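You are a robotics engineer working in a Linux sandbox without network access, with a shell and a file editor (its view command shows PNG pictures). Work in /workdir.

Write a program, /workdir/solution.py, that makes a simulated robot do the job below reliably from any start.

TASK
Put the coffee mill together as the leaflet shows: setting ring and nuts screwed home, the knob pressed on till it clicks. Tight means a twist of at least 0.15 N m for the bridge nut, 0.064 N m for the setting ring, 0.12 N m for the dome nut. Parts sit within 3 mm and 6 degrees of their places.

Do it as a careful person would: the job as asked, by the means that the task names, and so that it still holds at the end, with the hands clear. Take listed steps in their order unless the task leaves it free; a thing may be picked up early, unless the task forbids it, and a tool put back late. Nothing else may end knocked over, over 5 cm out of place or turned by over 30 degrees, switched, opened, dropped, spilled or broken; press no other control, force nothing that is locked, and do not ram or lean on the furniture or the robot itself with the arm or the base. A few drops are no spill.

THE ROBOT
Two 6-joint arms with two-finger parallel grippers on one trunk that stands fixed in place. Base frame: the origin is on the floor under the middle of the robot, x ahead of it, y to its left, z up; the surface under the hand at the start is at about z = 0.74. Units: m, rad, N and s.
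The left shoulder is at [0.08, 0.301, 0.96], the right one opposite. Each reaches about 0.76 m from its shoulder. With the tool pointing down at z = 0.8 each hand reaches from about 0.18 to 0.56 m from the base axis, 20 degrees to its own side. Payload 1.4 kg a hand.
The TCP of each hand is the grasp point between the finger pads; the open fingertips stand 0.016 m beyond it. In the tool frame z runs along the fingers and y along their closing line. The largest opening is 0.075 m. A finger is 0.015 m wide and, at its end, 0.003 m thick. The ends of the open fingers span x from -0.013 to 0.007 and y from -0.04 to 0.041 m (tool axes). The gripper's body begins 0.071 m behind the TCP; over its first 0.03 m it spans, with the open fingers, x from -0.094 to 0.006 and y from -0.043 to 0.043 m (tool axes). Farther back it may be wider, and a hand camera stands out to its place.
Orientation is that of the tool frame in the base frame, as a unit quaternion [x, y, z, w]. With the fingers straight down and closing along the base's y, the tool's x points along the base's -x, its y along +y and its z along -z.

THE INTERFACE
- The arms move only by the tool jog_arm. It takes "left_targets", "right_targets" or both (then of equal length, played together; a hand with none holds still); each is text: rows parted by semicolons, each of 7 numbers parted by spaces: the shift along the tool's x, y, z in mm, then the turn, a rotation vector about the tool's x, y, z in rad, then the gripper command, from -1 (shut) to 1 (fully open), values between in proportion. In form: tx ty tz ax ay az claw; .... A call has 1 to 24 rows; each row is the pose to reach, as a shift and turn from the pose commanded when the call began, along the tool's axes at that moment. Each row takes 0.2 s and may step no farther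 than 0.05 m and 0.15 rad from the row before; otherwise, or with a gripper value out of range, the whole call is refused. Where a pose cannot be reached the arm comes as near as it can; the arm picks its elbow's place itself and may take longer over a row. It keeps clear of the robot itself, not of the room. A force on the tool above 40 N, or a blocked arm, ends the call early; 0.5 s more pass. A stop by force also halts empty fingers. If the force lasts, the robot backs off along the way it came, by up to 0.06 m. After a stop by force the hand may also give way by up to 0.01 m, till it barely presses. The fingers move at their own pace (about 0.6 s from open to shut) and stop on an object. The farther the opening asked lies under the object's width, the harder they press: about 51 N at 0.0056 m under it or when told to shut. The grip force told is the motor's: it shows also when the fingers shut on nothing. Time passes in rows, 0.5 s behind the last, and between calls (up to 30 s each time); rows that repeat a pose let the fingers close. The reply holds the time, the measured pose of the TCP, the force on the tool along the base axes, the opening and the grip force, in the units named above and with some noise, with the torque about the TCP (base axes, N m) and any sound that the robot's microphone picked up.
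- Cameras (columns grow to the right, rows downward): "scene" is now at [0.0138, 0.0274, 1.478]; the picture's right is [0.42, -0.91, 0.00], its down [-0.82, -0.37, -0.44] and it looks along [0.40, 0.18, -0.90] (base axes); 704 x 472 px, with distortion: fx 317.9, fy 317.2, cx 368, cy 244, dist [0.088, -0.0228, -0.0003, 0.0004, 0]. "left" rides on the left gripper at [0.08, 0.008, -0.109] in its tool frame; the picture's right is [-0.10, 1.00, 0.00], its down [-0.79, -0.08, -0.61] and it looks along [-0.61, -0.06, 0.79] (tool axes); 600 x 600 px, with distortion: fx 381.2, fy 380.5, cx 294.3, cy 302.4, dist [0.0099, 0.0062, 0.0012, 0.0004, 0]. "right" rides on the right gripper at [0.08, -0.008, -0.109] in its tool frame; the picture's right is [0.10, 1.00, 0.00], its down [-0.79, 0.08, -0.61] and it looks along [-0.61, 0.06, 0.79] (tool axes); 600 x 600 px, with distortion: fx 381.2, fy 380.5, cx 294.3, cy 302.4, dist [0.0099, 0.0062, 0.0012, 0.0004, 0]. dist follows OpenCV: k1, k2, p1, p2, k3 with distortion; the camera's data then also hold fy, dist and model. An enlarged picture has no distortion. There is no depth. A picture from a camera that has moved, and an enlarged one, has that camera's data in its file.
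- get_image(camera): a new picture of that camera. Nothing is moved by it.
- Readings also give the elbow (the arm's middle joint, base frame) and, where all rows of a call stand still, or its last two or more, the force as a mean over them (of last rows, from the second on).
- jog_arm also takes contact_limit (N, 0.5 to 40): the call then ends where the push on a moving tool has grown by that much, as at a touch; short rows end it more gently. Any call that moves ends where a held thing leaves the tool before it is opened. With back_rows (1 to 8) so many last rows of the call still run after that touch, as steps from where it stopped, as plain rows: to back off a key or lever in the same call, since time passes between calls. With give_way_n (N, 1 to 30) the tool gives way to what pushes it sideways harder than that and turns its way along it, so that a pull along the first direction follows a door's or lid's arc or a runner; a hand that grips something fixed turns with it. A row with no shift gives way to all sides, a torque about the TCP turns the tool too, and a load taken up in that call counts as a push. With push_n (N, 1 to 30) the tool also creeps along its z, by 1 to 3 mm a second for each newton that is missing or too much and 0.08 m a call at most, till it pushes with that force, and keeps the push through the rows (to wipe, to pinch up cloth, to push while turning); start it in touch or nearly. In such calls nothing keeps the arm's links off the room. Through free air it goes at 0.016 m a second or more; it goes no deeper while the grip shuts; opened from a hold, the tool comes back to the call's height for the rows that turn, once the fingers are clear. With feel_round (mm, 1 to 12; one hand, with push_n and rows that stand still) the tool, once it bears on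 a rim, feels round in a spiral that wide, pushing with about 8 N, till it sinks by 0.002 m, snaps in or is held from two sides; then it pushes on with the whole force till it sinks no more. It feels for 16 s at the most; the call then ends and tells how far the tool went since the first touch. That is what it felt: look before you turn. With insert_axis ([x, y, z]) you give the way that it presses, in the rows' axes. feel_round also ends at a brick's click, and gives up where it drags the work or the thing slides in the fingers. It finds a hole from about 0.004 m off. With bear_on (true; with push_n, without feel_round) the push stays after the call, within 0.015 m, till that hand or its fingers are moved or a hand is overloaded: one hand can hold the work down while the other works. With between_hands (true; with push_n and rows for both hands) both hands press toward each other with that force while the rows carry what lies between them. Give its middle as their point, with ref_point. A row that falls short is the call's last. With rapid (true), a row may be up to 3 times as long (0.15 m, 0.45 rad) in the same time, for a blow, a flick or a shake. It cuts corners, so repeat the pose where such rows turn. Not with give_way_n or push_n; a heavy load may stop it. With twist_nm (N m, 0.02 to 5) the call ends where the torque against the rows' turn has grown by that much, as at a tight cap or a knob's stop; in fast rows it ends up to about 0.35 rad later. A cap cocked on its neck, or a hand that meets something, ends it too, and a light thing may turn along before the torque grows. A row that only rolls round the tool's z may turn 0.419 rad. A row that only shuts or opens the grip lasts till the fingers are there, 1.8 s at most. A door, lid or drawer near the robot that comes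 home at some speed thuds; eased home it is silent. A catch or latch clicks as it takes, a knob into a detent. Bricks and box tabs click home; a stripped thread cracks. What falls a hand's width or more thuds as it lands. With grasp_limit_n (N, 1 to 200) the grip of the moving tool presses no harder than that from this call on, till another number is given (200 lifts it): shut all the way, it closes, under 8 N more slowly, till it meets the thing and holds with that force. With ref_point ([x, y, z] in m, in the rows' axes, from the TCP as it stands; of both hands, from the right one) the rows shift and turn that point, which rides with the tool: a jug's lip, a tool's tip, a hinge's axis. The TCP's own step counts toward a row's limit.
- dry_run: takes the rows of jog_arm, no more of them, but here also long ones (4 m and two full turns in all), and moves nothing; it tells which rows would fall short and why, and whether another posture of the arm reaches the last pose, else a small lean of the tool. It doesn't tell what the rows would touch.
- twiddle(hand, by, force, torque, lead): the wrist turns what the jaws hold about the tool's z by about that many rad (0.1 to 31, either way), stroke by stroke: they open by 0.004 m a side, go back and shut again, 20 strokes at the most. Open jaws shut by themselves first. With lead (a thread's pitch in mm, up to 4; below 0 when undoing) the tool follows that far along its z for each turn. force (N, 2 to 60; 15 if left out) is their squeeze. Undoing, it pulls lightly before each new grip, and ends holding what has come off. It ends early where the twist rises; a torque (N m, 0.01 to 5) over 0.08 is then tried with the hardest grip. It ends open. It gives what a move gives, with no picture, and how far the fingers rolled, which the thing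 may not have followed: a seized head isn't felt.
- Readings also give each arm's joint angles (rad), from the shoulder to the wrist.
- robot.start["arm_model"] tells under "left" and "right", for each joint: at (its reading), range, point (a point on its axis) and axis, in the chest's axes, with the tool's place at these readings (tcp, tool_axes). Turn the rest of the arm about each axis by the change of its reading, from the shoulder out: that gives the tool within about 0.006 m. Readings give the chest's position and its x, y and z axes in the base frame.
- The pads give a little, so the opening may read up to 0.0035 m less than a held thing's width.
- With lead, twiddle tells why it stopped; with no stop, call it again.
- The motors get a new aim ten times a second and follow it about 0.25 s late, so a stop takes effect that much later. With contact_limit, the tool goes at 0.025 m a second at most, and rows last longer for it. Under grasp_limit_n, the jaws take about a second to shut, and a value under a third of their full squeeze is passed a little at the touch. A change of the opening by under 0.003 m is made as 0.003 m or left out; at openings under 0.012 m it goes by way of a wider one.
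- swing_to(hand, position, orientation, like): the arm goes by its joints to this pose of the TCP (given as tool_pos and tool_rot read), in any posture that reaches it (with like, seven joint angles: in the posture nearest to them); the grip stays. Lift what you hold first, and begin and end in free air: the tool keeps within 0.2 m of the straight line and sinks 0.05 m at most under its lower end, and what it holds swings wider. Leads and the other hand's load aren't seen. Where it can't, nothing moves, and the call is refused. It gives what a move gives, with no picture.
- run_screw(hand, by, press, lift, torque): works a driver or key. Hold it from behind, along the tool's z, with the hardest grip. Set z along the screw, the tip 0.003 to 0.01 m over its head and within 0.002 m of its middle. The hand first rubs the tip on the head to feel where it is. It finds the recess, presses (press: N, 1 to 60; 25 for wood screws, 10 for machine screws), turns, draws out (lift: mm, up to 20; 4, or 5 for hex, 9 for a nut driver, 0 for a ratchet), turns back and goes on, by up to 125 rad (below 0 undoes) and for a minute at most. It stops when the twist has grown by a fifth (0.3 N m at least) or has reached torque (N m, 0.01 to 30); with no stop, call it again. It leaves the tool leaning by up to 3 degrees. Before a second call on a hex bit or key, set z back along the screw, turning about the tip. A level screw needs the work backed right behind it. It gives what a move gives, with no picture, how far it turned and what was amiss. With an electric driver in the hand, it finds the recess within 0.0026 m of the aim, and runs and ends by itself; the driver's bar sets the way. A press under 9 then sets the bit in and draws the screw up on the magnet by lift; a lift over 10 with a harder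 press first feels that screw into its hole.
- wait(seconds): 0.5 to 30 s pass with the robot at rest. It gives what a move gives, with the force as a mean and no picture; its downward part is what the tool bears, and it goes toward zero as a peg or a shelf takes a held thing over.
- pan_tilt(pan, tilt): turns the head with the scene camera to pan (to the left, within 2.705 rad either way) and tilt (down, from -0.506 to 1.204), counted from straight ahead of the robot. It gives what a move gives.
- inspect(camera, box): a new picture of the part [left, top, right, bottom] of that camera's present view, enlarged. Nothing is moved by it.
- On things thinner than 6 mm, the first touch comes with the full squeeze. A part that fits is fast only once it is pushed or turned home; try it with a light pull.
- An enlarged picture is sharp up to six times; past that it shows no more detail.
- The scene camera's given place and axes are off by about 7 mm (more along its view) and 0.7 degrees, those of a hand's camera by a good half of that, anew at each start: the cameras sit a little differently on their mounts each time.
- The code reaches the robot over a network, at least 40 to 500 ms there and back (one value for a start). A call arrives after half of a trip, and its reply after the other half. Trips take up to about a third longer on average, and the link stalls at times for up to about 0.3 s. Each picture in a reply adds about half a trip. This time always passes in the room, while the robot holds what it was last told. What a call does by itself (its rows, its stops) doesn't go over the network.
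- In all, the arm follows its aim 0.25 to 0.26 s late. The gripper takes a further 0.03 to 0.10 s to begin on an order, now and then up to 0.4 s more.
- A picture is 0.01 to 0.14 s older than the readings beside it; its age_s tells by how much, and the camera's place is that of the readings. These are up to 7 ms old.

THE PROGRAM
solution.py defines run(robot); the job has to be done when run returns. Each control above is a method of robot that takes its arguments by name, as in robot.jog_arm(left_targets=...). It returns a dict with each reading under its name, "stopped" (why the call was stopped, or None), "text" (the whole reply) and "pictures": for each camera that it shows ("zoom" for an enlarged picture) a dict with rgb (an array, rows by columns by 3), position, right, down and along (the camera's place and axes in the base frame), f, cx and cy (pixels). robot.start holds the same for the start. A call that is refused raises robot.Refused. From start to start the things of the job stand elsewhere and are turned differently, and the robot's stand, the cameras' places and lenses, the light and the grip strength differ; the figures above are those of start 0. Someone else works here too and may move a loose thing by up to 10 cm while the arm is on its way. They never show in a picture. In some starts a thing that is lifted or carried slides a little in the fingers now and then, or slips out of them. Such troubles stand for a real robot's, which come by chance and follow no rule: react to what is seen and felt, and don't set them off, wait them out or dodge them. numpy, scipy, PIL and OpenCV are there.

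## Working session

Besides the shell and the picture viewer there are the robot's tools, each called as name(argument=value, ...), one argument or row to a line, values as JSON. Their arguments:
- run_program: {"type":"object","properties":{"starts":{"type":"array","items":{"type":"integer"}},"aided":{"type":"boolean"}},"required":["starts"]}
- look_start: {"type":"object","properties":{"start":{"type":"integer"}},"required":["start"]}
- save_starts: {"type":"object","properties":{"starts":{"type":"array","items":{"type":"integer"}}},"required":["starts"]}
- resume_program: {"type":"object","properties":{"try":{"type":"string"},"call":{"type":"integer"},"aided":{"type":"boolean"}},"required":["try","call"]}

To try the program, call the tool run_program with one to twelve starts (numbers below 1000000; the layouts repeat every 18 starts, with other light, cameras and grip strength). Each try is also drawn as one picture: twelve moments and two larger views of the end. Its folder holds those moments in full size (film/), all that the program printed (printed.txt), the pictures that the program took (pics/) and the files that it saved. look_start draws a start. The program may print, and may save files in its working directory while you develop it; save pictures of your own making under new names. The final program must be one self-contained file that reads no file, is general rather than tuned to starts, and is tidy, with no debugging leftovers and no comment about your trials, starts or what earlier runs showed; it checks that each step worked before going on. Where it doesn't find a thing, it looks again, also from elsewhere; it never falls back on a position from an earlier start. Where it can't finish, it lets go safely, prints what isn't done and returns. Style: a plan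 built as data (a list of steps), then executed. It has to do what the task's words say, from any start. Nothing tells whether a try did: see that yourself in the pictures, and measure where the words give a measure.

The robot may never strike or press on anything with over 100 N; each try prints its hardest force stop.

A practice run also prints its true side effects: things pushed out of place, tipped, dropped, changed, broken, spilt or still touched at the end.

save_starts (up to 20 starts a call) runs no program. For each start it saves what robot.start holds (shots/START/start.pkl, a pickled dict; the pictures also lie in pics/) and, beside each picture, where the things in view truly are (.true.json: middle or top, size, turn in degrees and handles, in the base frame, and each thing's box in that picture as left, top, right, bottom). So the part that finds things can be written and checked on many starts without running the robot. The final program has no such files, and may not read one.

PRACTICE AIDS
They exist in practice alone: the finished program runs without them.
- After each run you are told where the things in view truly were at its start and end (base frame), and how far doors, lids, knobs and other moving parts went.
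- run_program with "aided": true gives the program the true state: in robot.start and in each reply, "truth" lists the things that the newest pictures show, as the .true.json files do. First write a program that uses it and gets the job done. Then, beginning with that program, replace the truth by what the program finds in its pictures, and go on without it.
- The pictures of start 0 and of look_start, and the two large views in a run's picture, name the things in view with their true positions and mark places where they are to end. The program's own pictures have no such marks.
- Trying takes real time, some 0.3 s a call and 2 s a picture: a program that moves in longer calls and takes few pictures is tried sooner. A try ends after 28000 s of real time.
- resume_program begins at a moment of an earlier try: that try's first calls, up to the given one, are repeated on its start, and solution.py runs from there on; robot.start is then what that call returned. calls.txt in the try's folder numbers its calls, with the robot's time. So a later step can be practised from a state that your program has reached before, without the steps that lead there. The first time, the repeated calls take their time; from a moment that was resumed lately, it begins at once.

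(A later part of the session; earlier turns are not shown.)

```bash
cd /workdir && cat src/85_mill.py src/87_screw.py src/90_plan.py
```

```text
# ---------------------------------------------------------------- the steps of the job

@dataclasses.dataclass
class Step:
    """One thing to do with one part. Heights are in mm over the case's foot, x in mm along the bridge.

    The part goes down along its guide, past the mouths (where it first meets something narrow) to its seat, and is
    let go drop above that. A threaded part stops at first by thread short of its seat, and takes torque (N m).
    What is held by the other hand meanwhile keeps the spindle from turning along.
    The drawer's heights count from the case's middle out through the opening."""
    action: str
    name: str
    seat: float = 0.0
    mouths: tuple = ()
    guide: str = 'case'
    x: float = 0.0
    drop: float = 0.0
    thread: float = 0.0
    pitch: float = 0.0
    torque: float = 0.0
    held: str = ''


SILL, HUB, SQUARE = 10 * MM, 9.5 * MM, 6.0 * MM


class Mill:
    """Puts parts onto the mill."""

    def __init__(self, hands):
        self.hands, self.rig, self.eyes, self.world = hands, hands.rig, hands.eyes, hands.world
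        self.case = self.world['case']

    def place(self, step, height):
        """The pose on a step's axis at this height."""
        case = self.case.T
        if step.name == 'drawer':
            return case @ shift(0, -height * MM, SILL)
        if step.guide == 'case':
            return case @ shift(step.x * MM, 0, height * MM)
        guide = self.world[step.guide].T
        guide = guide @ shift(step.x * MM)
        return guide @ shift(z=(case[2, 3] + height * MM - guide[2, 3]) / guide[2, 2])

    def offset(self, step):
        """How far a part is from its seat: sideways and upward (mm), and its tilt (degrees)."""
        T = inv(self.place(step, step.seat)) @ self.world[step.name].T
        return norm(T[:2, 3]) / MM, T[2, 3] / MM, np.degrees(angle(T[:3, 2], UP))

    def on_axis(self, step, play):
        """A part is on its step's axis, wherever it was thought to be. Along it, it may have moved by about play (m)."""
        body = self.world[step.name]
        body.unsettle((0.5 * MM, 0.5 * MM, play), (0.02, 0.02, 0), np.zeros(3))
        frame = body.frame().seen_from(self.world[step.guide].frame() @ shift(step.x * MM))
        self.world.belief.observe(frame.J[[0, 1, 3, 4]], np.r_[-frame.T[:2, 3], rotvec(swing(frame.T[:3, 2], UP))[:2]],
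                                  [0.35 * MM] * 2 + [min(0.015, 0.5 * MM / body.shape.high[2])] * 2)
        if step.guide == 'spindle':
            self.on_axis(Step('', 'spindle'), 0.1 * MM)

    def find(self, step):
        """Look over the table. A part that cannot be seen yet may come to light later."""
        finder = self.hands.finder
        for arm in self.world.arms.values():
            self.eyes.find_fingers(arm)
        finder.survey()
        if not all(self.world[name].known for name in BOARDS):
            raise Trouble('the boards are not seen')
        finder.seek(self.world[step.name])
        for body in finder.missing():
            with contextlib.suppress(Trouble):
                finder.seek(body)

    def stand(self, step):
        """See which way the case faces, and stand it where both hands can work on it."""
        if self.case.parent:
            self.hands.set_aside(self.case)
        self.hands.finder.face_case()
        for bother in (1.2, 3, 6):
            poses, costs = sites(self.world)
            if costs[0] < costs.min() + bother:
                return
            station = Station(poses[1:], cost=3 * costs[1:])
            self.hands.put_down(self.hands.fetch(self.world[step.name], station), station)

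    def bring(self, step, spins, way=None):
        """Fetch a part and hold it before its place, turned in one of these ways against the case.

        Returns the arm, and the part's goal as a function of height."""
        body, hands, end = self.world[step.name], self.hands, step.seat + step.thread + step.drop
        place = pose(self.case.T[:3, :3], self.place(step, end)[:3, 3])
        way = UP * (step.mouths[0] + 14 - end) * MM if way is None else way
        station = Station([place @ turn(z=spin) for spin in spins], way, fine=True)
        arm = hands.fetch(body, station)
        chosen = hands.hold_at(arm, station)[1]
        spin = inv(self.case.T) @ chosen
        if not any(self.case in (seen, seen.parent) for seen in hands.carry(arm, shift(*way) @ chosen)):
            self.rig.park(arm)
            raise Lost(self.case, 'is not where it was')

        def goal(height):
            place = self.place(step, height)
            return stood(body.T, place, True) if body.shape.turned else pose((self.case.T @ spin)[:3, :3], place[:3, 3])
        return arm, goal

    def line_up(self, arm, goal, across):
        """Bring the held part to a goal that is worked out anew from each look. What counts is the miss across its way."""
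        body = arm.load
        self.rig.glide(arm, goal() @ inv(body.local), pace=0.3)
        for _ in range(4):
            self.hands.watch(arm)
            if norm(across @ gap(body.T, goal())[:3]) < 0.6 * MM:
                break
            self.rig.settle(arm, goal(), body.local)

    def jostle(self, step):
        """What guides a part may have given way to it."""
        if step.guide == 'spindle':
            self.world['spindle'].unsettle((0.3 * MM, 0.3 * MM, 0.1 * MM), 0.005)
        if step.guide == 'crank':
            self.world['crank'].unsettle(0, (0, 0, 0.04), np.zeros(3))

    def enter(self, arm, goal, step, mouth, depth):
        """Pass a mouth. Where the part meets the rim instead, it is drawn back and tried a little to one side,
        mostly along the camera's line of sight."""
        body, out = arm.load, unit(gap(goal(0), goal(1))[:3])
        beside = unit(np.cross(out, arm.T[:3, :3] @ SIGHT))
        across = np.array([np.cross(beside, out), beside])
        for sideways in ((0, 0), (0, 0), (1, 0), (-1, 0), (0, 0.9), (0, -0.9), (2, 0), (-2, 0)):
            aside = shift(*sideways @ across * MM)
            self.line_up(arm, lambda: aside @ goal(mouth + 2.5), across)
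            for twist in (0.0, 0.2, -0.2) if step.action == 'key' and mouth == step.mouths[-1] else (0.0,):
                self.rig.glide(arm, aside @ goal(mouth - depth) @ turn(z=twist) @ inv(body.local), pace=0.1)
                if out @ gap(body.T, goal(mouth))[:3] > 0.35 * depth * MM:
                    return True
            body.unsettle(0.4 * MM, 0.03, arm.grip.place[:3, 3])
            self.jostle(step)
            self.eyes.glance(body)
        return False

    def feed(self, arm, goal, step):
        """Take a part past its mouths and a little beyond where it is let go.

        A round one that sticks after the first of them is left to find its seat by itself."""
        body, lowest = arm.load, step.seat + step.thread + step.drop - 2
        for mouth in step.mouths:
            if self.enter(arm, goal, step, mouth, min(6, mouth - lowest + 1)):
                continue
            if body.shape.turned and mouth != step.mouths[0]:
                return self.rig.relax(arm)
            self.rig.glide(arm, goal(step.mouths[0] + 14) @ inv(body.local), pace=0.2)
            arm.grip.misses += 1
            raise Trouble(f'the {body.name} does not go on')
        self.rig.glide(arm, goal(lowest) @ inv(body.local), pace=0.15)

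    def slide(self, step):
        """Slide the drawer in by its front, as far as the fingers can follow."""
        drawer, clear = self.world[step.name], shift(z=2.5 * MM)
        arm, goal = self.bring(step, [0.0], self.case.T[:3, :3] @ (0, -0.088, 0.025))
        self.feed(arm, lambda height: clear @ goal(height), step)
        self.hands.watch(arm)
        self.hands.let_go(arm, self.case)
        drawer.level_at(SILL, 0.4 * MM)

    def shut(self, step):
        """Push the drawer home by its knob with the shut fingers."""
        rig, drawer, arm = self.rig, self.world[step.name], self.world.arms['left']
        grips = grips_for(drawer, 'before the drawer')
        station = Station([self.place(step, step.seat - 10)], -0.045 * self.case.T[:3, 1])
        if (at := Holds(self.world, arm, station, grips, self.world.obstacles(arm, drawer, arms=False)).best()) is None:
            raise Trouble('the knob of the drawer is out of reach')

        def touching(out, back=0.0):
            """The tool's pose at which it touches the drawer that stands out by so much."""
            return self.place(step, step.seat + out - 10) @ grips[at[1]].tool @ shift(z=-back)

        rig.park(self.world.other(arm))
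        for farther in (4, 8, 14, None):
            rig.travel(arm, arm.nearest(touching(self.offset(step)[0] + 10, 0.045)), 0.0)
            drawer.unsettle((0.7 * MM, 2.5 * MM, 0), (0, 0, 0.02))
            if drawer not in self.eyes.look(arm):
                raise Lost(drawer, 'is not seen in the case')
            if self.offset(step)[0] < 1.6:
                return
            if farther:
                rig.glide(arm, touching(self.offset(step)[0] + 10), pace=0.4)
                rig.glide(arm, touching(-farther), pace=0.15)
                rig.glide(arm, touching(10), touching(10, 0.03), pace=0.4)
                drawer.put(shift(0, -step.seat * MM, SILL), spread(0.7 * MM, 2 * MM, 0.4 * MM, [0.005] * 3), self.case)
                self.case.unsettle((2 * MM, 2 * MM, 0), (0, 0, 0.02))
        raise Trouble('the drawer does not shut')

    def lower(self, step, spins=None):
        """Lower a part onto its seat, or onto the start of its thread."""
        body = self.world[step.name]
        if self.sits(step):
            return
        arm, goal = self.bring(step, spins or (ALL_ROUND if body.shape.turned else (0, np.pi)))
        with contextlib.suppress(Lost):
            self.feed(arm, goal, step)
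            self.hands.watch(arm)
        self.release(arm, step)

    def release(self, arm, step):
        """Let go of a part, unless it has just slipped out, and see whether it has come to its seat."""
        body, rest = self.world[step.name], step.seat + step.thread
        fall = np.clip(self.offset(step)[1] - step.thread, 0, 6 if arm.load else None) * MM
        parent = self.world['crank' if step.guide == 'crank' else 'case']
        self.jostle(step)
        arm.load = body
        self.hands.let_go(arm, parent, fall)
        self.examine(arm, step)
        if not step.thread and parent is self.case:
            body.level_at(rest * MM, 0.3 * MM)

    def examine(self, arm, step):
        """Make sure that a part sits where it should, looking from other sides while that is in doubt."""
        body = self.world[step.name]
        self.on_axis(step, 1.5 * MM)
        seen = body in self.eyes.look(arm, body)
        for play in (1, 3, 6):
            if seen and self.sits(step):
                break
            arm.shunned.append(arm.T)
            if view := self.hands.finder.view_of(arm, apply(body.T, body.shape.centre), 0.19):
                self.eyes.take_in(view, [body])
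                self.on_axis(step, play * MM)
                body.unsettle(0.3 * play * MM, 0.015 * play)
                seen |= body in self.eyes.look(arm, body)
        if not seen:
            raise Lost(body, 'is not seen on its seat')
        if not self.sits(step):
            raise Trouble(f'the {body.name} does not sit right')

    def sight_crank(self, arm):
        """See where the crank points, as it turns at the lightest touch. Tells whether that could be seen."""
        crank, eyes = self.world['crank'], self.eyes
        view = eyes.picture(arm.hand)
        eyes.take_in(view, [crank, self.world['knob']])
        crank.unsettle(0, (0, 0, 0.08), np.zeros(3))
        for askew in 0.25 * np.array(sorted(range(-5, 6), key=abs)):
            crank.respin(askew)
            seen = eyes.measure(view, crank, eyes.blinds(view), 0.5).good
            if seen and self.world.belief.doubt(crank.frame())[5, 5] < 0.03 ** 2:
                return True
            crank.respin(-askew)
        return False

    def sits(self, step):
        """Whether a part is known to be on its seat or on its thread."""
        body = self.world[step.name]
        if not (body.known and isinstance(body.parent, Body)):
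            return False
        aside, above, tilt = self.offset(step)
        play = np.clip((step.mouths[-1] - step.seat - step.thread) / 2, 2, 5) if step.thread else 2
        return aside < 2.6 and -4 < above < step.thread + play and tilt < 5 + step.thread

    def screw(self, step):
        """Set a part on its thread and screw it home."""
        body, arm = self.world[step.name], self.world.arms['left']
        self.lower(step)
        with Screwing(self, step) as screwing:
            screwing.run()
        self.case.unsettle((1.5 * MM, 1.5 * MM, 0), (0, 0, 0.02))
        if step.held == 'crank':
            self.world['crank'].unsettle(0, 0.05, np.zeros(3))
            self.world['crank'].level_at(step.seat * MM - HUB, 0.5 * MM)
            self.sight_crank(arm)
        self.on_axis(step, 1.5 * MM)
        self.eyes.look(arm)
        self.eyes.look(arm, body)
        for each in self.world.arms.values() if step.held else ():
            self.rig.park(each)
        if self.offset(step)[1] > 3:
            raise Trouble(f'the {body.name} is tight before it is home')
        body.level_at(step.seat * MM, 0.3 * MM)

    def toward_helper(self):
        """A turn for the crank at which the right hand can hold it. Near a diagonal, a push on it cannot tip the case."""
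        wanted = -1.25 - yaw_of(self.case.T)
        off = wrap(wanted - np.pi / 4, np.pi / 2)
        return wanted - off + np.clip(off, -0.26, 0.26)

    def key(self, step):
        """Turn the spindle's square to suit the crank, and lower the crank onto it."""
        spin, spindle, crank = self.toward_helper(), self.world['spindle'], self.world[step.name]
        if self.sits(step):
            return
        if crank.known and crank.parent:
            self.hands.set_aside(crank)
        with Turning(self, Step('', 'setting ring', guide='spindle'), spindle, SQUARE, lambda: step.seat + 3) as turning:
            turning.square(yaw_of(self.case.T) + spin)
        self.lower(step, [spin])

    def press(self, step):
        """Press a part on, harder and harder, until it clicks."""
        rig, body = self.rig, self.world[step.name]
        arm, goal = self.bring(step, ALL_ROUND)
        if not self.sight_crank(arm):
            raise Trouble('the pin of the crank is not seen')
        rig.heard = ''
        rig.grip(arm, 0.0, 200)
        with contextlib.suppress(Lost):
            self.feed(arm, goal, step)
            for force in (8, 13, 18, 23, 28, 33):
                if not rig.clicked():
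                    rig.press(arm, -force * UP)
            rig.relax(arm)
            self.hands.watch(arm)
        with contextlib.suppress(Trouble if rig.clicked() else ()):
            self.release(arm, step)
        if not rig.clicked():
            raise Trouble(f'the {body.name} has not clicked')
< truncated lines 313-320 >
...ut, 2 * nut.shape.high[0], lambda: step.seat) as turning:
                turning.swivel(yaw_of(self.case.T))
            self.sight_crank(turning.arm)
        raise Trouble('the crank does not stay along the bridge')
# ---------------------------------------------------------------- turning things on their axis

class Turning:
    """The left hand stands upright over a step's axis, its fingertips at a height, and turns what it pinches there."""

    def __init__(self, mill, step, body, width, tips):
        self.mill, self.rig, self.eyes, self.world, self.step = mill, mill.rig, mill.eyes, mill.world, step
        self.arm, self.helper = self.world.arms['left'], self.world.arms['right']
        self.body, self.width, self.opening, self.tips = body, width, width + 0.010, tips
        self.engaged = []
        T = self.tool(0)
        self.rolls = np.arange(-24, 25) * 0.1 - inverse(self.arm.hand, T)[5]
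        self.tools = np.array([T @ turn(z=roll) for roll in self.rolls])
        self.reached = np.array([leeway(self.arm.solve(tool)) > 0.08 for tool in self.tools])
        things = self.world.obstacles(self.arm, mill.case, arms=False)
        self.reached = self.clear_of(things[things[:, 2] > T[2, 3] - TIP + 0.003])
        self.first, self.last = self.widest(self.reached)

    def tool(self, roll):
        """The tool's pose at this roll, which counts clockwise."""
        place = self.mill.place(self.step, self.tips()) @ shift(z=TIP)
        return pose(swing(UP, place[:3, 2]) @ DOWN[:3, :3], place[:3, 3]) @ turn(z=roll)

    def clear_of(self, obstacles):
        """Which rolls are reached with the hand clear of these obstacles."""
        def clear(tool):
            fingers, rest = self.world.clearance(self.arm.hand, tool, self.opening, obstacles, floor=False)
            return fingers > 0.0025 and rest > 0.012
        return np.array([reached and clear(tool) for tool, reached in zip(self.tools, self.reached)])

    def widest(self, free):
        """The ends of the longest stroke within the free rolls."""
        runs = [list(rolls) for good, rolls in itertools.groupby(range(len(free)), free.__getitem__) if good]
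        best = max(runs, key=len, default=[0])
        return self.rolls[best[0]], self.rolls[best[-1]]

    def rolled(self):
        middle = (self.first + self.last) / 2
        return middle + yaw_of(inv(self.tool(middle)) @ self.arm.T)

    def roll(self, to, pitch=0.0, pace=1.7):
        """Turn about the axis. Where the robot will not go, the strokes are cut short from then on."""
        now = self.rolled()
        rolls = np.linspace(now, to, int(abs(to - now)) + 2)[1:]
        whole = self.rig.glide(self.arm, *(self.tool(roll) @ shift(z=pitch * abs(roll - now) / (2 * np.pi)) for roll in rolls),
                               pace=pace, rapid=pace > 1)
        if self.rig.fell_short():
            within = min if to > now else max
            self.first, self.last = [within(end, self.rolled() - 0.15 * np.sign(to - now)) for end in (self.first, self.last)]
        return whole

    def come_down(self, roll):
        if abs(self.last - self.first) < 0.5:
            raise Trouble(f'the {self.body.name} is out of reach')
        self.rig.travel(self.arm, self.arm.nearest(shift(z=0.035) @ self.tool(roll)), self.opening)
        if self.world[self.step.name] not in self.eyes.look(self.arm):
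            raise Lost(self.world[self.step.name], 'is not on the mill')
        self.engaged.append((self.arm, self.opening))
        self.rig.glide(self.arm, self.tool(roll), pace=0.3)

    def look(self):
        body = self.world[self.step.name]
        self.mill.on_axis(self.step, 0.8 * MM)
        self.mill.case.unsettle((0.5 * MM, 0.5 * MM, 0), (0, 0, 0.008))
        self.eyes.take_in(self.eyes.picture(self.arm.hand, apply(body.T, body.shape.corners), 300))

    def regrip(self, roll, squeeze):
        rig, arm = self.rig, self.arm
        if not arm.asked:
            rig.grip(arm, self.opening, relaxed=True)
            self.roll(roll)
        self.look()
        roll = np.clip(roll, *sorted((self.first, self.last)))
        rig.settle(arm, self.tool(roll), tolerances=(1.5 * MM, 1.5 * MM, 1.3 * MM, 0.03, 0.03, 0.06))
        rig.grip(arm, 0.0, squeeze)
        if abs(arm.opening - self.width) > 0.0045:
            raise Lost(self.body, 'is not between the fingers')

    def end_at(self, roll):
        self.roll(roll, pace=0.6)
        self.rig.settle(self.arm, self.tool(roll), tolerances=(2.5 * MM, 2.5 * MM, 2.5 * MM, 0.05, 0.05, 0.012))

    def __enter__(self):
        return self

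    def __exit__(self, *_):
        for arm, opening in reversed(self.engaged):
            self.rig.grip(arm, opening, relaxed=True)
            self.rig.glide(arm, shift(z=0.042) @ arm.T, pace=0.4)

    def square(self, yaw):
        """Turn the spindle until its square is in line with yaw. Fingers that shut on its corners try again askew."""
        middle = (self.first + self.last) / 2
        roll = middle + wrap(yaw_of(self.tool(middle)) - yaw, np.pi / 2)
        self.rig.park(self.helper)
        self.come_down(roll)
        for askew in (0.0, 0.7, 0.35):
            self.regrip(roll + askew * np.sign(middle - roll), 200)
            if self.arm.opening < self.width - 0.0006:
                return self.end_at(roll)
        raise Trouble('the flats of the spindle are not found')

    def swivel(self, yaw):
        """Turn the spindle until the crank points along yaw."""
        crank, middle, most = self.world['crank'], (self.first + self.last) / 2, self.last - self.first - 0.4

        def miss():
            return np.clip(wrap(yaw_of(crank.T) - yaw), -most, most)

        self.rig.park(self.helper)
        self.come_down(middle - miss() / 2)
        self.regrip(middle - miss() / 2, 25)
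        for _ in range(3):
            self.mill.sight_crank(self.arm)
            if abs(miss()) < 0.012:
                break
            before = self.rolled()
            self.end_at(np.clip(before + miss(), self.first, self.last))
            crank.respin(before - self.rolled())


# Where the other hand holds a part against the turning, how wide it is there and how far the fingers reach past it
# (mm), and their pitches (degrees).
STEADY = {'setting ring': ((0, 0, 1.5), 35.0, 4.5, (-89, -86, -83, -80)),
          'crank': ((82, 0, 21), 11.0, 10, (-89, -83, -77, -68, -55, 50, 58, 66))}


class Screwing(Turning):
    """Runs a threaded part down in strokes, with a grip that slips at the seat, and then tightens it.

    The setting ring is held still instead, and the spindle is turned backward into it."""

    def __init__(self, mill, step):
        body = mill.world[step.name]
        self.backward = step.held == step.name
        self.sense = -1 if self.backward else 1

        def tips():
            above = np.clip(mill.offset(step)[1], 0, step.thread + 1)
            return step.seat + (max(above + 11.5, 14) if self.backward else max(above + 1, 3.4))

        super().__init__(mill, step, body, SQUARE if self.backward else 2 * body.shape.high[0], tips)
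        self.squeeze = 200 if self.backward else 0.3 / self.width

    def widest(self, free):
        return super().widest(free)[::self.sense]

    def side_hold(self):
        """The other hand's grip, and its pose against the point it holds, that leave the longest stroke free."""
        helper, body = self.helper, self.world[self.step.held]
        point, width, depth, pitches = STEADY[body.kind]
        place = pose(None, apply(body.T, np.array(point) * MM) - UP * (self.step.thread - 1) * MM * self.backward)
        grips = [Grip(body, pose(), width, depth, pitch, 0) for pitch in np.radians(pitches)]
        for grip in grips:
            grip.cost, grip.back = 0.0, 0.003
        holds = Holds(self.world, helper, Station(spun(place, 36), UP * 0.04), grips, self.world.obstacles(helper, arms=False))
        if body.kind == 'crank':
            holds.costs[np.abs(holds.tools[..., :3, 1] @ body.T[:3, 1]) < 0.62] = np.inf
        strokes, fingers = {}, fingers_shape(width * MM).cloud()
        while (at := holds.best()) not in strokes:
            if at is None:
                raise Trouble(f'the {body.name} cannot be held from the side')
            hand = np.vstack([apply(holds.tools[at], fingers), helper.skin(helper.solve(holds.tools[at]), width * MM)])
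            strokes[at] = self.widest(self.clear_of(hand))
            holds.costs[at] += 6 / (np.ptp(strokes[at]) + 0.3) - 1.3 if np.ptp(strokes[at]) > 0.55 else np.inf
        self.first, self.last = strokes[at]
        return grips[at[1]], inv(place) @ holds.tools[at]

    def steady(self):
        """Hold a part from the side with the other hand."""
        helper, body = self.helper, self.world[self.step.held]
        point = STEADY[body.kind][0]
        grip, spin = self.side_hold()

        def tool(above):
            return pose(None, apply(body.T, np.array(point) * MM) + UP * above) @ spin

        self.rig.park(self.arm)
        self.rig.travel(helper, helper.solve(tool(0.04)), grip.opening)
        self.engaged.append((helper, grip.opening))
        if body.kind == 'crank':
            body.unsettle(0, 0.04, np.zeros(3))
            self.mill.sight_crank(helper)
        for above in (0.036, 0.018, 0.0):
            self.rig.glide(helper, tool(above), pace=0.4)
            self.eyes.look(helper)
            self.rig.settle(helper, tool(above), tolerances=(2 * MM, 2 * MM, 1.5 * MM, 0.04, 0.04, 0.04))
        self.rig.grip(helper, 0.0, 14)
        if helper.opening < grip.width - 0.008:
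            raise Lost(body, 'is not between the fingers')
        if body.kind == 'crank':
            self.rig.grip(helper, helper.opening + 0.007, relaxed=True)
            body.unsettle(0, (0, 0, 0.03), np.zeros(3))

    def twist(self):
        """The torque that the tool puts on the part (N m), less the wrist's own friction."""
        return self.sense * self.rig.reply[self.arm.hand + '_ft_torque'][2] - STICKING[5] * STIFFNESS[5]

    def tighten(self):
        """Turn on in small steps with the hardest grip, bearing down. Tells whether the torque was reached."""
        rig, arm, twists = self.rig, self.arm, [0.0]
        self.regrip(self.first, 200)
        T, down = forward(arm.hand, arm.q), jacobian(arm.hand, arm.q)[2] * (0 if self.step.held else -4) / STIFFNESS
        for roll in np.arange(0.02, min(abs(self.last - self.first), 0.9), 0.035 if self.step.torque > 0.2 else 0.025):
            rig.command(arm, [inverse(arm.hand, T @ turn(z=self.sense * roll)) + down] * 2)
            twists.append(self.twist())
            if np.mean(twists[-2:]) > self.step.torque:
                return True
            if roll > 0.25 and max(twists) < 0.06:
                break
        return False

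    def run(self):
        rig, arm, helper, step = self.rig, self.arm, self.helper, self.step
        if step.held:
            self.steady()
        else:
            rig.park(helper)
        self.come_down(self.first)
        holding, turns, needed = forward(helper.hand, helper.q), 0.0, step.thread / step.pitch
        while turns < 2 * needed + 2 and (stroke := abs(self.last - self.first) / (2 * np.pi)) > 0.07:
            if self.backward:
                sunk = shift(z=-min(turns * step.pitch, step.thread - 1) * MM) @ holding
                rig.press(helper, -1.5 * UP, inverse(helper.hand, sunk), rows=1)
            self.regrip(self.first, self.squeeze)
            whole = self.roll(self.last, 0.0 if self.backward else step.pitch * MM) or rig.fell_short()
            turns, above = turns + stroke, self.mill.offset(step)[1]
            if whole and self.twist() + self.sense * arm.lead[5] * STIFFNESS[5] < 0.21:
                self.body.sink(np.clip(above, 0, step.pitch * stroke) * MM)
                if above > 0.6 and turns < needed + 1:
                    continue
            if self.tighten():
                return
            if self.backward:
                rig.grip(helper, 0.0, min(rig.reply[helper.hand + '_grasp_force'] + 6, 26))
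        raise Trouble(f'the {step.name} does not get tight')
# ---------------------------------------------------------------- the plan

PLAN = [
    Step('find', 'case'),
    Step('stand', 'case'),
    Step('slide', 'drawer', -39, (63.3, 54.6), drop=26),
    Step('shut', 'drawer', -39),
    Step('lower', 'ring burr', 62, (72,)),
    Step('lower', 'spindle', 53, (75, 58)),
    Step('lower', 'funnel', 72, (157, 80), 'ring burr'),
    Step('lower', 'bridge', 108, (157, 128.4)),
    Step('lower', 'bush', 110, (156.5, 147, 136, 116), 'spindle'),
    Step('screw', 'bridge nut 1', 116.4, (128.4,), x=51, thread=6.5, pitch=1.0, torque=0.25),
    Step('screw', 'bridge nut 2', 116.4, (128.4,), x=-51, thread=6.5, pitch=1.0, torque=0.25),
    Step('lower', 'thrust washer', 125, (156.5, 147, 136), 'spindle', drop=1),
    Step('screw', 'setting ring', 127, (156.5, 147), 'spindle', thread=5.5, pitch=1.25, torque=0.115, held='setting ring'),
    Step('lower', 'lock washer', 136, (156.5, 147), 'spindle', drop=1),
    Step('key', 'crank', 138, (156.5, 147), 'spindle'),
    Step('screw', 'dome nut', 148, (156.5,), 'spindle', thread=5.5, pitch=1.0, torque=0.22, held='crank'),
    Step('press', 'knob', 148, (164.6,), 'crank', x=82),
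    Step('point', 'dome nut', 152, guide='spindle'),
    Step('shut', 'drawer', -39),
]
ATTEMPTS = 8


def carry_out(mill, step):
    """Do a step, and whenever it goes wrong begin it anew from how things then lie, in another posture."""
    arms = mill.world.arms.values()
    for arm in arms:
        arm.shunned.clear()
    for attempt in range(ATTEMPTS):
        try:
            if step.action != 'find':
                mill.hands.finder.seek(mill.case)
            return getattr(mill, step.action)(step)
        except Trouble as trouble:
            if attempt == ATTEMPTS - 1:
                raise
            if isinstance(trouble, Lost):
                trouble.body.known = False
            for arm in arms:
                arm.shunned.append(arm.T)
                if attempt:
                    with contextlib.suppress(Trouble):
                        mill.rig.park(arm)


def withdraw(hands):
    """Put down whatever is still held, and take both hands clear."""
    for arm in sorted(hands.world.arms.values(), key=lambda arm: not arm.load):
        with contextlib.suppress(Trouble):
            if arm.load:
                hands.set_aside(arm.load)
        with contextlib.suppress(Trouble):
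            hands.rig.park(arm)


def run(robot):
    rig = Rig(robot, World(robot.start))
    mill = Mill(Hands(rig, Eyes(rig)))
    left = list(PLAN)
    try:
        while left:
            carry_out(mill, left[0])
            left.pop(0)
        print('The mill is put together.')
    except Trouble as trouble:
        print(f'Stopped, as {trouble}. Not done:', ', '.join(dict.fromkeys(step.name for step in left)))
    withdraw(mill.hands)
```

```bash
cd /workdir && sed -n 308,323p src/85_mill.py; cat src/45_rest.py src/60_arm.py src/62_world.py src/65_rig.py
```

```text
            self.hands.watch(arm)
        with contextlib.suppress(Trouble if rig.clicked() else ()):
            self.release(arm, step)
        if not rig.clicked():
            raise Trouble(f'the {body.name} has not clicked')

    def point(self, step):
        """Turn the crank by the dome nut until it lies along the bridge, as the leaflet shows it."""
        crank, nut = self.world['crank'], self.world['dome nut']
        for _ in range(4):
            if abs(wrap(yaw_of(crank.local))) < 0.022:
                return
            with Turning(self, step, nut, 2 * nut.shape.high[0], lambda: step.seat) as turning:
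                turning.swivel(yaw_of(self.case.T))
            self.sight_crank(turning.arm)
        raise Trouble('the crank does not stay along the bridge')
# ---------------------------------------------------------------- how things lie

# The table's height, a board's thickness, and the height of the rests on a board.
TABLE, BOARD, REST = 0.74, 0.01, 0.009
# Turned things that can lie on their side, and by how much their axis is then off the vertical (degrees).
LYING = {'spindle': 96.8, 'bush': 90, 'bridge nut': 90, 'setting ring': 90, 'dome nut': 88, 'knob': 74, 'ring burr': 90}
UPENDED = ('ring burr', 'funnel', 'bush')
BOARDS = ('left board', 'right board')
FACING = (*BOARDS, 'leaflet')
ON_RESTS = ('bridge', 'crank', 'thrust washer', 'lock washer')


def spun(T, count):
    """The pose turned about its own z in even steps."""
    return np.array([T @ turn(z=2 * np.pi * k / count) for k in range(count)])


def postures(kind, downhill):
    """The ways in which a thing may rest: its turn, whether it leans off a step, and how unusual that is."""
    shape = SHAPES[kind]
    if not shape.turned:
        return [(T, False, 0.0) for T in spun(pose(), 44) if kind not in FACING or T[0, 1] > 0.6]
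    standing = [(pose(), False, 0.0)] + [(turn(x=np.pi), False, 0.04)] * (kind in UPENDED)
    most = np.arcsin(min(BOARD / shape.high[0] * 1.2, 0.7))
    leaning = [(turn(*np.cross(UP, unit(downhill)) * tilt) @ T, True, odd + 0.03) for T, _, odd in standing
               for tilt in np.linspace(most, 0, 3, endpoint=False) if norm(downhill) and kind != 'spindle']
    sideways = [(T @ turn(y=np.radians(LYING[kind])), False, 0.03)
                for T in spun(pose(), 44 if kind == 'spindle' else 16) if kind in LYING]
    return standing + leaning + sideways
# ---------------------------------------------------------------- an arm as it really stands

# How far a joint's command must run ahead of it before it moves (rad), how hard it then pulls (N m / rad),
# and how far it moves the tool (m / rad).
STICKING = np.array([3.8, 13.0, 7.5, 4.5, 6.3, 6.8]) * 1e-3
STIFFNESS = np.array([80.0, 80.0, 80.0, 10.0, 10.0, 10.0])
LEVERS = np.array([0.4, 0.4, 0.35, 0.25, 0.17, 0.08])
# How far the readings may be off at the arm's foot, in its joints (see Arm.frame), and from move to move.
FOOT_DOUBT = spread([3 * MM] * 3, [0.01] * 3)
JOINT_DOUBT = spread([0.018] * 3, [0.035] * 3, 0.003, 0.003, 0.01, 0.01, [0.005] * 3, [0.0015] * 6)
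DRIFT = spread([0.7 * MM] * 3, [0.003] * 3)


class Arm:
    """The readings of one arm, and its true pose as learnt from pictures.

    The joints are off by a constant, by their give under weight and by their play; what is left over drifts."""

    def __init__(self, hand, start, belief):
        self.hand, self.belief = hand, belief
        self.q = joint_angles(hand, start['arm_model'][hand]['at'])
        self.aim = forward(hand, self.q)
        self.lead = np.zeros(6)
        self.opening = self.asked = WIDEST
        self.load = self.grip = None
        self.shunned = []
        self.mount = inv(self.aim) @ camera_pose(start['pictures'][hand])
        belief.put(hand + ' foot', shift(*foot(hand)), FOOT_DOUBT)
        belief.put(hand + ' joints', np.r_[np.zeros(6), 1, 0.5, 4, 4, np.full(3, 3), np.full(6, -1.2)] * 1e-3, JOINT_DOUBT)
        belief.put(hand + ' tool', pose(), spread([1.5 * MM] * 3, [0.008] * 3))
        belief.put(hand + ' drift', np.zeros(6), DRIFT)
        belief.put(hand + ' camera', self.mount, spread([3.5 * MM] * 3, [0.006] * 3))

    def read(self, T):
        """Take note of a reading of the tool's pose."""
        q = inverse(self.hand, T)
        moved = norm((q - self.q) * LEVERS)
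        if moved > 0.4 * MM:
            keep = np.exp(-moved / 0.12 - 0.1)
            self.belief.blur(self.hand + ' drift', DRIFT * (1 - keep ** 2), keep)
        self.q, self.lead = q, inverse(self.hand, self.aim) - q - self.sag(q)

    def unlearn(self):
        """What was learnt of the arm in other postures may not hold in this one."""
        self.belief.blur(self.hand + ' foot', FOOT_DOUBT / 3)
        self.belief.blur(self.hand + ' joints', JOINT_DOUBT / 3)

    def sag(self, q):
        """How much farther the joints must be told to go to bear the load."""
        if not self.load:
            return np.zeros(6)
        mass, middle = MASSES.get(self.load.kind, (0.02, (0, 0, 0)))
        lever = forward(self.hand, q)[:3, :3] @ apply(self.load.local, np.array(middle) * MM)
        return jacobian(self.hand, q).T @ np.r_[UP, np.cross(lever, UP)] * mass * 9.81 / STIFFNESS

    def frame(self, q=None):
        """Where the tool truly is at these readings."""
        hand, belief = self.hand, self.belief
        q = self.q if q is None else q
        weight = weight_torques(hand, q)
        errors = np.c_[np.eye(6), np.diag(weight)[:, 1:5], np.diag(np.tanh(weight / 0.15))[:, 3:],
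                       np.diag(np.clip(self.lead / STICKING * 1.3, -1, 1))]
        q = q + errors @ belief.values[hand + ' joints']
        base = belief.follow(belief.fixed(pose()), hand + ' foot')
        frame = base @ (shift(*-foot(hand)) @ forward(hand, q))
        frame.J[:, belief.slots[hand + ' joints']] += jacobian(hand, q) @ errors
        frame = belief.follow(frame, hand + ' tool')
        frame.J[:, belief.slots[hand + ' drift']] += np.eye(6)
        return Frame(nudged(frame.T, belief.values[hand + ' drift']), frame.J)

    @property
    def T(self):
        return self.frame().T

    def camera(self):
        return self.belief.follow(self.frame(), self.hand + ' camera')

    def solve(self, T):
        """The readings at which the tool truly is at T."""
        q = inverse(self.hand, T)
        for _ in range(3):
            q = inverse(self.hand, nudged(forward(self.hand, q), gap(self.frame(q).T, T)))
        return q

    def nearest(self, T):
        """Readings within the joints' ranges at which the tool is at T's place, leaning if it must."""
        q = self.solve(T)
        if leeway(q) < 0.01:
            q = self.solve(pose(self.frame(np.clip(q, *(LIMITS + (0.02, -0.02)).T)).T[:3, :3], T[:3, 3]))
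        return np.clip(q, *LIMITS.T)

    def solids(self, q=None, opening=None):
        """The hand and the links as they stand, or as they would at other readings."""
        q = self.q if q is None else q
        T = self.frame(q).T
        links = [(shape, pose(swing(UP, unit(b - a)), a)) for (_, shape), (a, b) in zip(LINKS, link_ends(self.hand, q))]
        return [(fingers_shape(opening or self.opening), T), (PALM, T), (SHELL, T), *links]

    def skin(self, q=None, opening=None):
        return np.vstack([apply(T, np.vstack([shape.skin[0], shape.corners])) for shape, T in self.solids(q, opening)])
# ---------------------------------------------------------------- the things on the table

class Body:
    """A thing whose pose is kept within its parent: the room (None), the arm that holds it, or the case."""

    def __init__(self, name, kind, belief):
        self.name, self.kind, self.belief = name, kind, belief
        self.shape = SHAPES[kind]
        self.cloud = self.shape.cloud()
        if kind in BOARDS:
            self.cloud = self.cloud[self.cloud[:, 2] > BOARD]
        self.parent, self.known = None, False
        self.hints, self.missed_at = [], []

    def frame(self):
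        return self.belief.follow(self.parent.frame() if self.parent else self.belief.fixed(pose()), self.name)

    @property
    def T(self):
        return self.frame().T

    @property
    def local(self):
        return self.belief.values[self.name]

    def put(self, T, doubt, parent=None):
        self.belief.put(self.name, T, doubt)
        self.parent, self.known = parent, True

    def hand_to(self, parent):
        frame = self.frame()
        self.belief.replace(self.name, frame.seen_from(parent.frame()) if parent else frame)
        self.parent = parent

    def respin(self, by):
        """Count the turn of a round body from elsewhere."""
        self.belief.values[self.name] = self.local @ turn(z=by)

    def sink(self, by):
        self.belief.values[self.name] = shift(z=-by) @ self.local

    def unsettle(self, shifts, turns, about=None):
        """It may have moved by about this much (m, rad) along its parent's axes, turning about a point of its own."""
        point = self.local[:3, :3] @ (self.shape.centre if about is None else about)
        self.belief.blur(self.name, about_point(point, shifts, turns))

    def level_at(self, height, deviation=0.2 * MM):
        """It is known to stand upright at this height within its parent."""
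        frame = self.belief.follow(self.belief.fixed(pose()), self.name)
        self.belief.observe(frame.J[2:5], np.r_[height - frame.T[2, 3], rotvec(swing(frame.T[:3, 2], UP))[:2]],
                            (deviation, 0.004, 0.004))


class World:
    """The arms, the things and the room between them."""

    def __init__(self, start):
        self.belief = Belief()
        self.arms = {hand: Arm(hand, start, self.belief) for hand in SIDES}
        self.bodies = {name: Body(name, name.rstrip(' 12'), self.belief) for name in NAMES}
        self.belief.put('scene camera', pose(), spread(5 * MM, 5 * MM, 9 * MM, [0.01] * 3))

    def __getitem__(self, name):
        return self.bodies[name]

    def other(self, arm):
        return next(other for other in self.arms.values() if other is not arm)

    def known(self, *apart):
        return [body for body in self.bodies.values() if body.known and getattr(body.parent, 'known', True) and body not in apart]

    def floor(self, points, margin=0.002):
        """Height of the table or board under the points; a board counts from margin outside its edges."""
        height = np.full(points.shape[:-1], TABLE)
        for board in (self[name] for name in BOARDS if self[name].known):
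            within = np.abs(apply(inv(board.local), points)[..., :2]) < board.shape.high[:2] + margin
            height[within.all(-1)] = TABLE + BOARD
        return height

    def inland(self, points):
        """How far points are within the outline of both boards, where the table is sure to be."""
        corners = np.vstack([apply(self[name].T, self[name].shape.corners)[:, :2] for name in BOARDS])
        sides = ConvexHull(corners).equations
        return -(points[..., :2] @ sides[:, :2].T + sides[:, 2]).max(-1)

    def elbow_room(self, points, *apart):
        """How far points are from the nearest thing, seen from above."""
        things = np.vstack([apply(body.T, body.cloud) for body in self.known(*apart)])
        return cKDTree(things[:, :2]).query(points[..., :2])[0]

    def keep_above_floor(self, body):
        """A body that seems sunk into the table or a board lies that much higher."""
        points = apply(body.T, body.shape.corners)
        sunk = (self.floor(points, -0.005) - points[:, 2]).max()
        if sunk > 0.0015 and body.kind not in FACING:
            self.belief.observe(body.frame().J[2:3], np.array([sunk]), [0.0015])
            body.unsettle(1.5 * MM, 0)

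    def obstacles(self, arm, *apart, arms=True):
        """Points on all that an arm must keep clear of, other than the table and the boards' tops."""
        clouds = [apply(body.T, body.cloud) for body in self.known(arm.load, *apart)]
        clouds += [other.skin() for other in self.arms.values() if arms and other is not arm]
        edges = [np.linspace(PLATE.high * (1, -1, 1), PLATE.high, 60) - UP * below for below in (0, 0.028, 0.056)]
        return np.vstack(clouds + edges)

    def headroom(self, tools, opening):
        """How far the fingers and the housings are above the table, for one tool pose or many."""
        rooms = []
        for corners in hand_corners(opening):
            points = corners @ np.swapaxes(tools[..., :3, :3], -1, -2) + tools[..., None, :3, 3]
            room = np.minimum(points[..., 2] - self.floor(points), box_distance(points, PLATE.low, PLATE.high))
            rooms.append(room.min(-1))
        return rooms

    def clearance(self, hand, T, opening, obstacles, floor=True):
        """The least gap around the fingers, and around the rest of the arm, with the tool at T."""
        fingers, rest = self.headroom(T, opening)
        fingers = fingers if floor else 1.0
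        near = apply(inv(T), obstacles[((obstacles - apply(T, (0, 0, -0.09))) ** 2).sum(1) < 0.19 ** 2])
        fingers = finger_distance(near[near[:, 2] > -0.1], opening).min(initial=fingers)
        near = near[near[:, 2] < -0.03]
        rest = min(box_distance(near, *box).min(initial=rest) for box in HOUSINGS)
        for (radius, _), (a, b) in list(zip(LINKS, link_ends(hand, inverse(hand, T))))[1:]:
            tall = obstacles[obstacles[:, 2] > min(a[2], b[2]) - 0.08] - a
            along = np.clip(tall @ (b - a) / norm(b - a) ** 2, 0, 1)
            rest = min(np.linalg.norm(tall - np.outer(along, b - a), axis=1).min(initial=1), b[2] - TABLE - BOARD,
                       rest + radius) - radius
        return fingers, rest

    def load_clearance(self, shape, T, obstacles):
        corners = apply(T, shape.corners)
        near = obstacles[((obstacles - apply(T, shape.centre)) ** 2).sum(1) < (shape.radius + 0.05) ** 2]
        return box_distance(apply(inv(T), near), shape.low, shape.high).min(initial=(corners[:, 2] - self.floor(corners)).min())
# ---------------------------------------------------------------- driving the robot

class Trouble(Exception):
    """A step has not gone as it should."""


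class Rig:
    """The robot's controls, with the joints' friction made up for."""

    def __init__(self, robot, world):
        self.robot, self.world = robot, world
        self.reply = robot.start
        self.heard = ''

    def call(self, control, **arguments):
        try:
            reply = getattr(self.robot, control)(**arguments)
        except self.robot.Refused as refusal:
            raise Trouble(f'{control} was refused: {refusal}') from refusal
        self.reply = reply
        self.heard += str(reply.get('heard', ''))
        self.take_readings()
        return reply

    def clicked(self):
        return 'snap' in self.heard or 'click' in self.heard

    def fell_short(self):
        return any('out of reach' in key for key in self.reply)

    def take_readings(self):
        for hand, arm in self.world.arms.items():
            told = forward(hand, joint_angles(hand, self.reply[hand + '_joint angles']))
            arm.read(pose(told[:3, :3], self.reply[hand + '_tool_pos']))
            arm.opening = self.reply[hand + '_width']

    def anchor(self, arm):
        """Rows count from the robot's own aim, which it does not tell. Set that aim to where the arm stands."""
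        aim = forward(arm.hand, arm.q + arm.sag(arm.q))
        with contextlib.suppress(Trouble):
            self.call('swing_to', hand=arm.hand, position=aim[:3, 3].tolist(), like=self.reply[arm.hand + '_joint angles'],
                      orientation=Rotation.from_matrix(aim[:3, :3]).as_quat().tolist())
            arm.aim = aim
            self.take_readings()

    def command(self, arm, aims, **options):
        """Play these commanded joint angles, a row each. Tells whether all were played."""
        rows = [arm.aim]
        for q in aims:
            aim = forward(arm.hand, q + arm.sag(q))
            step = gap(rows[-1], aim)
            count = int(max(norm(step[:3]) / 0.048, norm(step[3:]) / 0.146) / (3 if options.get('rapid') else 1)) + 1
            rows += [nudged(aim, step * ((k + 1) / count - 1)) for k in range(count)]
        for k in range(1, len(rows), 24):
            chunk = rows[k:k + 24]
            steps = [inv(arm.aim) @ T for T in chunk]
            text = ';'.join(' '.join(f'{v:.5f}' for v in (*step[:3, 3] / MM, *rotvec(step[:3, :3]), arm.asked / WIDEST * 2 - 1))
                            for step in steps)
            reply = self.call('jog_arm', **{arm.hand + '_targets': text}, **options)
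            whole = not reply['stopped'] and not self.fell_short()
            arm.aim = chunk[-1] if whole else forward(arm.hand, arm.q + arm.sag(arm.q))
            self.take_readings()
            if 'blocked' in (reply['stopped'] or ''):
                raise Trouble(f'the {arm.hand} arm is blocked')
            if not whole:
                return False
        return True

    def follow(self, arm, path, pace=1.0, **options):
        """Move the joints through a path of readings, easing in and out."""
        path = np.vstack([arm.q, path])
        lengths = np.maximum(np.linalg.norm(np.diff(path, axis=0) * LEVERS, axis=1) / 0.035,
                             np.abs(np.diff(path, axis=0)).max(1) / 0.125) / pace
        along = np.r_[0, np.cumsum(lengths + 1e-9)]
        count = int(np.ceil(along[-1] + 1.5 * min(along[-1], 1.5)))
        speeds = np.minimum(np.minimum(np.arange(count), np.arange(count)[::-1]) + 1, 3)
        marks = np.cumsum(speeds) / speeds.sum() * along[-1]
        rows = np.array([np.interp(marks, along, joint) for joint in path.T]).T
        aims, lead, last = [], np.clip(arm.lead, -STICKING / 2, STICKING / 2), arm.q
        for q in rows:
            moves = np.abs(q - last) > 0.0018
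            lead = np.where(moves, np.sign(q - last) * STICKING, lead)
            last = np.where(moves, q, last)
            aims.append(last + lead)
        return self.command(arm, aims, **options)

    def nudge(self, arm, change):
        """Turn the joints by a little, first taking up their friction."""
        way = np.sign(change) * (np.abs(change) > 0.001)
        lead = np.where(way, way * np.clip(way * arm.lead, 0.7 * STICKING, STICKING + 0.025) + 0.8 * change,
                        np.clip(arm.lead, -STICKING / 2, STICKING / 2))
        return self.command(arm, [arm.q + lead])

    def settle(self, arm, goal, point=pose(), tolerances=(0.55 * MM, 0.55 * MM, 1.3 * MM, 0.017, 0.017, 0.025)):
        """Bring a frame that rides with the tool to the goal. The wrist does the finest part of it."""
        weights = 1 / np.array(tolerances)
        for _ in range(7):
            T = arm.T
            miss = gap(T @ point, goal) * weights
            if np.abs(miss).max() < 1:
                return True
            J = jacobian(arm.hand, arm.q)
            J[:3] -= skew((T @ point - T)[:3, 3]) @ J[3:]
            J = J * weights[:, None]
            for reluctance in ((60, 1e4, 1e4, 30, 30, 30), (20, 20, 20, 10, 10, 10)):
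                change = np.linalg.solve(J.T @ J + spread(reluctance), J.T @ miss)
                if np.abs(miss - J @ change).max() < 0.75:
                    break
            self.nudge(arm, change)
        return False

    def glide(self, arm, *goals, pace=0.6, **options):
        """Move the tool in straight lines."""
        path, T = [], arm.T
        for goal in goals:
            step = gap(T, goal)
            count = int(max(norm(step[:3]) / 0.012, norm(step[3:]) / 0.1)) + 1
            path += [arm.nearest(nudged(T, step * (k + 1) / count)) for k in range(count)]
            T = goal
        return self.follow(arm, path, pace, **options)

    def press(self, arm, force, rest=None, rows=3):
        """Lean on what the tool touches with this force (N), from where it stands or from the readings rest."""
        rest = arm.q if rest is None else rest
        torques = jacobian(arm.hand, rest)[:3].T @ force
        aim, last = rest + torques / STIFFNESS + STICKING * np.tanh(torques / STIFFNESS / STICKING), arm.q + arm.lead
        return self.command(arm, np.linspace(last, aim, rows + 1)[1:])

    def relax(self, arm):
        """Stop leaning on anything."""
        self.command(arm, np.linspace(arm.q + arm.lead, arm.q, 3)[1:])

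    def grip(self, arm, opening, squeeze=200, relaxed=False):
        """Set the fingers' opening, or shut them with that force."""
        if relaxed:
            self.relax(arm)
        arm.asked = min(opening, WIDEST)
        self.command(arm, [arm.q + arm.lead], grasp_limit_n=squeeze)

    def travel(self, arm, q, opening=None):
        """Go to these readings by a free way: straight if that is clear, else over the top."""
        world, hand = self.world, arm.hand
        self.anchor(arm)
        obstacles = world.obstacles(arm)
        error = inv(forward(hand, arm.q)) @ arm.T, inv(forward(hand, q)) @ arm.frame(q).T
        wide = max(arm.opening, opening or 0)

        def room(q, share):
            T = forward(hand, q) @ nudged(error[0], gap(*error) * share)
            gaps = *world.clearance(hand, T, wide, obstacles), off_body(hand, q, wide) + 0.01
            return min(*gaps, world.load_clearance(arm.load.shape, T @ arm.load.local, obstacles) if arm.load else 1)

        def shortfall(path):
            steps = [np.linspace(a, b, int(np.abs((b - a) * LEVERS).sum() / 0.015) + 2)[1:] for a, b in zip(path, path[1:])]
            steps = np.vstack(steps)
            ends = np.minimum(*(np.abs((steps - end) * LEVERS).sum(1) * 0.2 + least
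                                for end, least in zip((path[0], path[-1]), at_ends)))
            worst = 0.0
            for k in np.argsort(np.abs(np.arange(len(steps)) - len(steps) / 2)):
                worst = max(worst, min(0.025, ends[k]) - room(steps[k], k / len(steps)))
                if worst >= best[0]:
                    break
            return worst

        at_ends = room(arm.q, 0) - 0.002, room(q, 1) - 0.002
        best = (0.02, None)
        for path in self.ways(hand, arm.q, q):
            best = min(best, (shortfall(path), path), key=first)
            if best[0] <= 0:
                break
        if best[0] > 0.012:
            raise Trouble(f'no free way for the {hand} arm')
        arm.asked = arm.asked if opening is None else min(opening, WIDEST)
        if not self.follow(arm, best[1][1:], 0.8 if arm.load else 1.1) or np.abs(arm.lead).max() > 0.07:
            self.relax(arm)
            raise Trouble(f'the {hand} arm was stopped on its way')

    @staticmethod
    def ways(hand, start, end):
        """Paths between two sets of joint angles, from the most direct to the most cautious."""
        def raised(q, height, inward):
            T = forward(hand, q)
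            out = unit((T[:3, 3] - foot(hand)) * (1, 1, 0))
            T[:3, 3] += UP * max(height - T[2, 3], 0) - out * inward
            lifted = inverse(hand, T)
            return np.clip(lifted, LIMITS[:, 0] + 0.06, LIMITS[:, 1] - 0.06)

        yield [start, end]
        for inward in (0.0, 0.07, -0.06, 0.15):
            for height in (0.84, 0.89, 0.94, 0.99, 1.04):
                up, over = raised(start, height, inward), raised(end, height, inward)
                yield [start, up, over, end]
                yield [start, raised(start, height, 0), up, np.r_[over[0], up[1:]], over, raised(end, height, 0), end]

    def park(self, arm):
        """Fold an arm away to its own side, out of the head's view. What it holds stays over the table."""
        q = np.array([-SIDES[arm.hand] * 1.6, 0.35, 1.4, 1.3, 0.0, 0.0])
        if arm.load:
            x, y, _ = self.world[arm.hand + ' board'].T[:3, 3] - foot(arm.hand)
            q = np.array([np.arctan2(y, x), 0.55, 1.25, 1.25, 0.0, arm.q[5]])
        if np.abs(q - arm.q).max() > 0.1:
            self.travel(arm, q)
```

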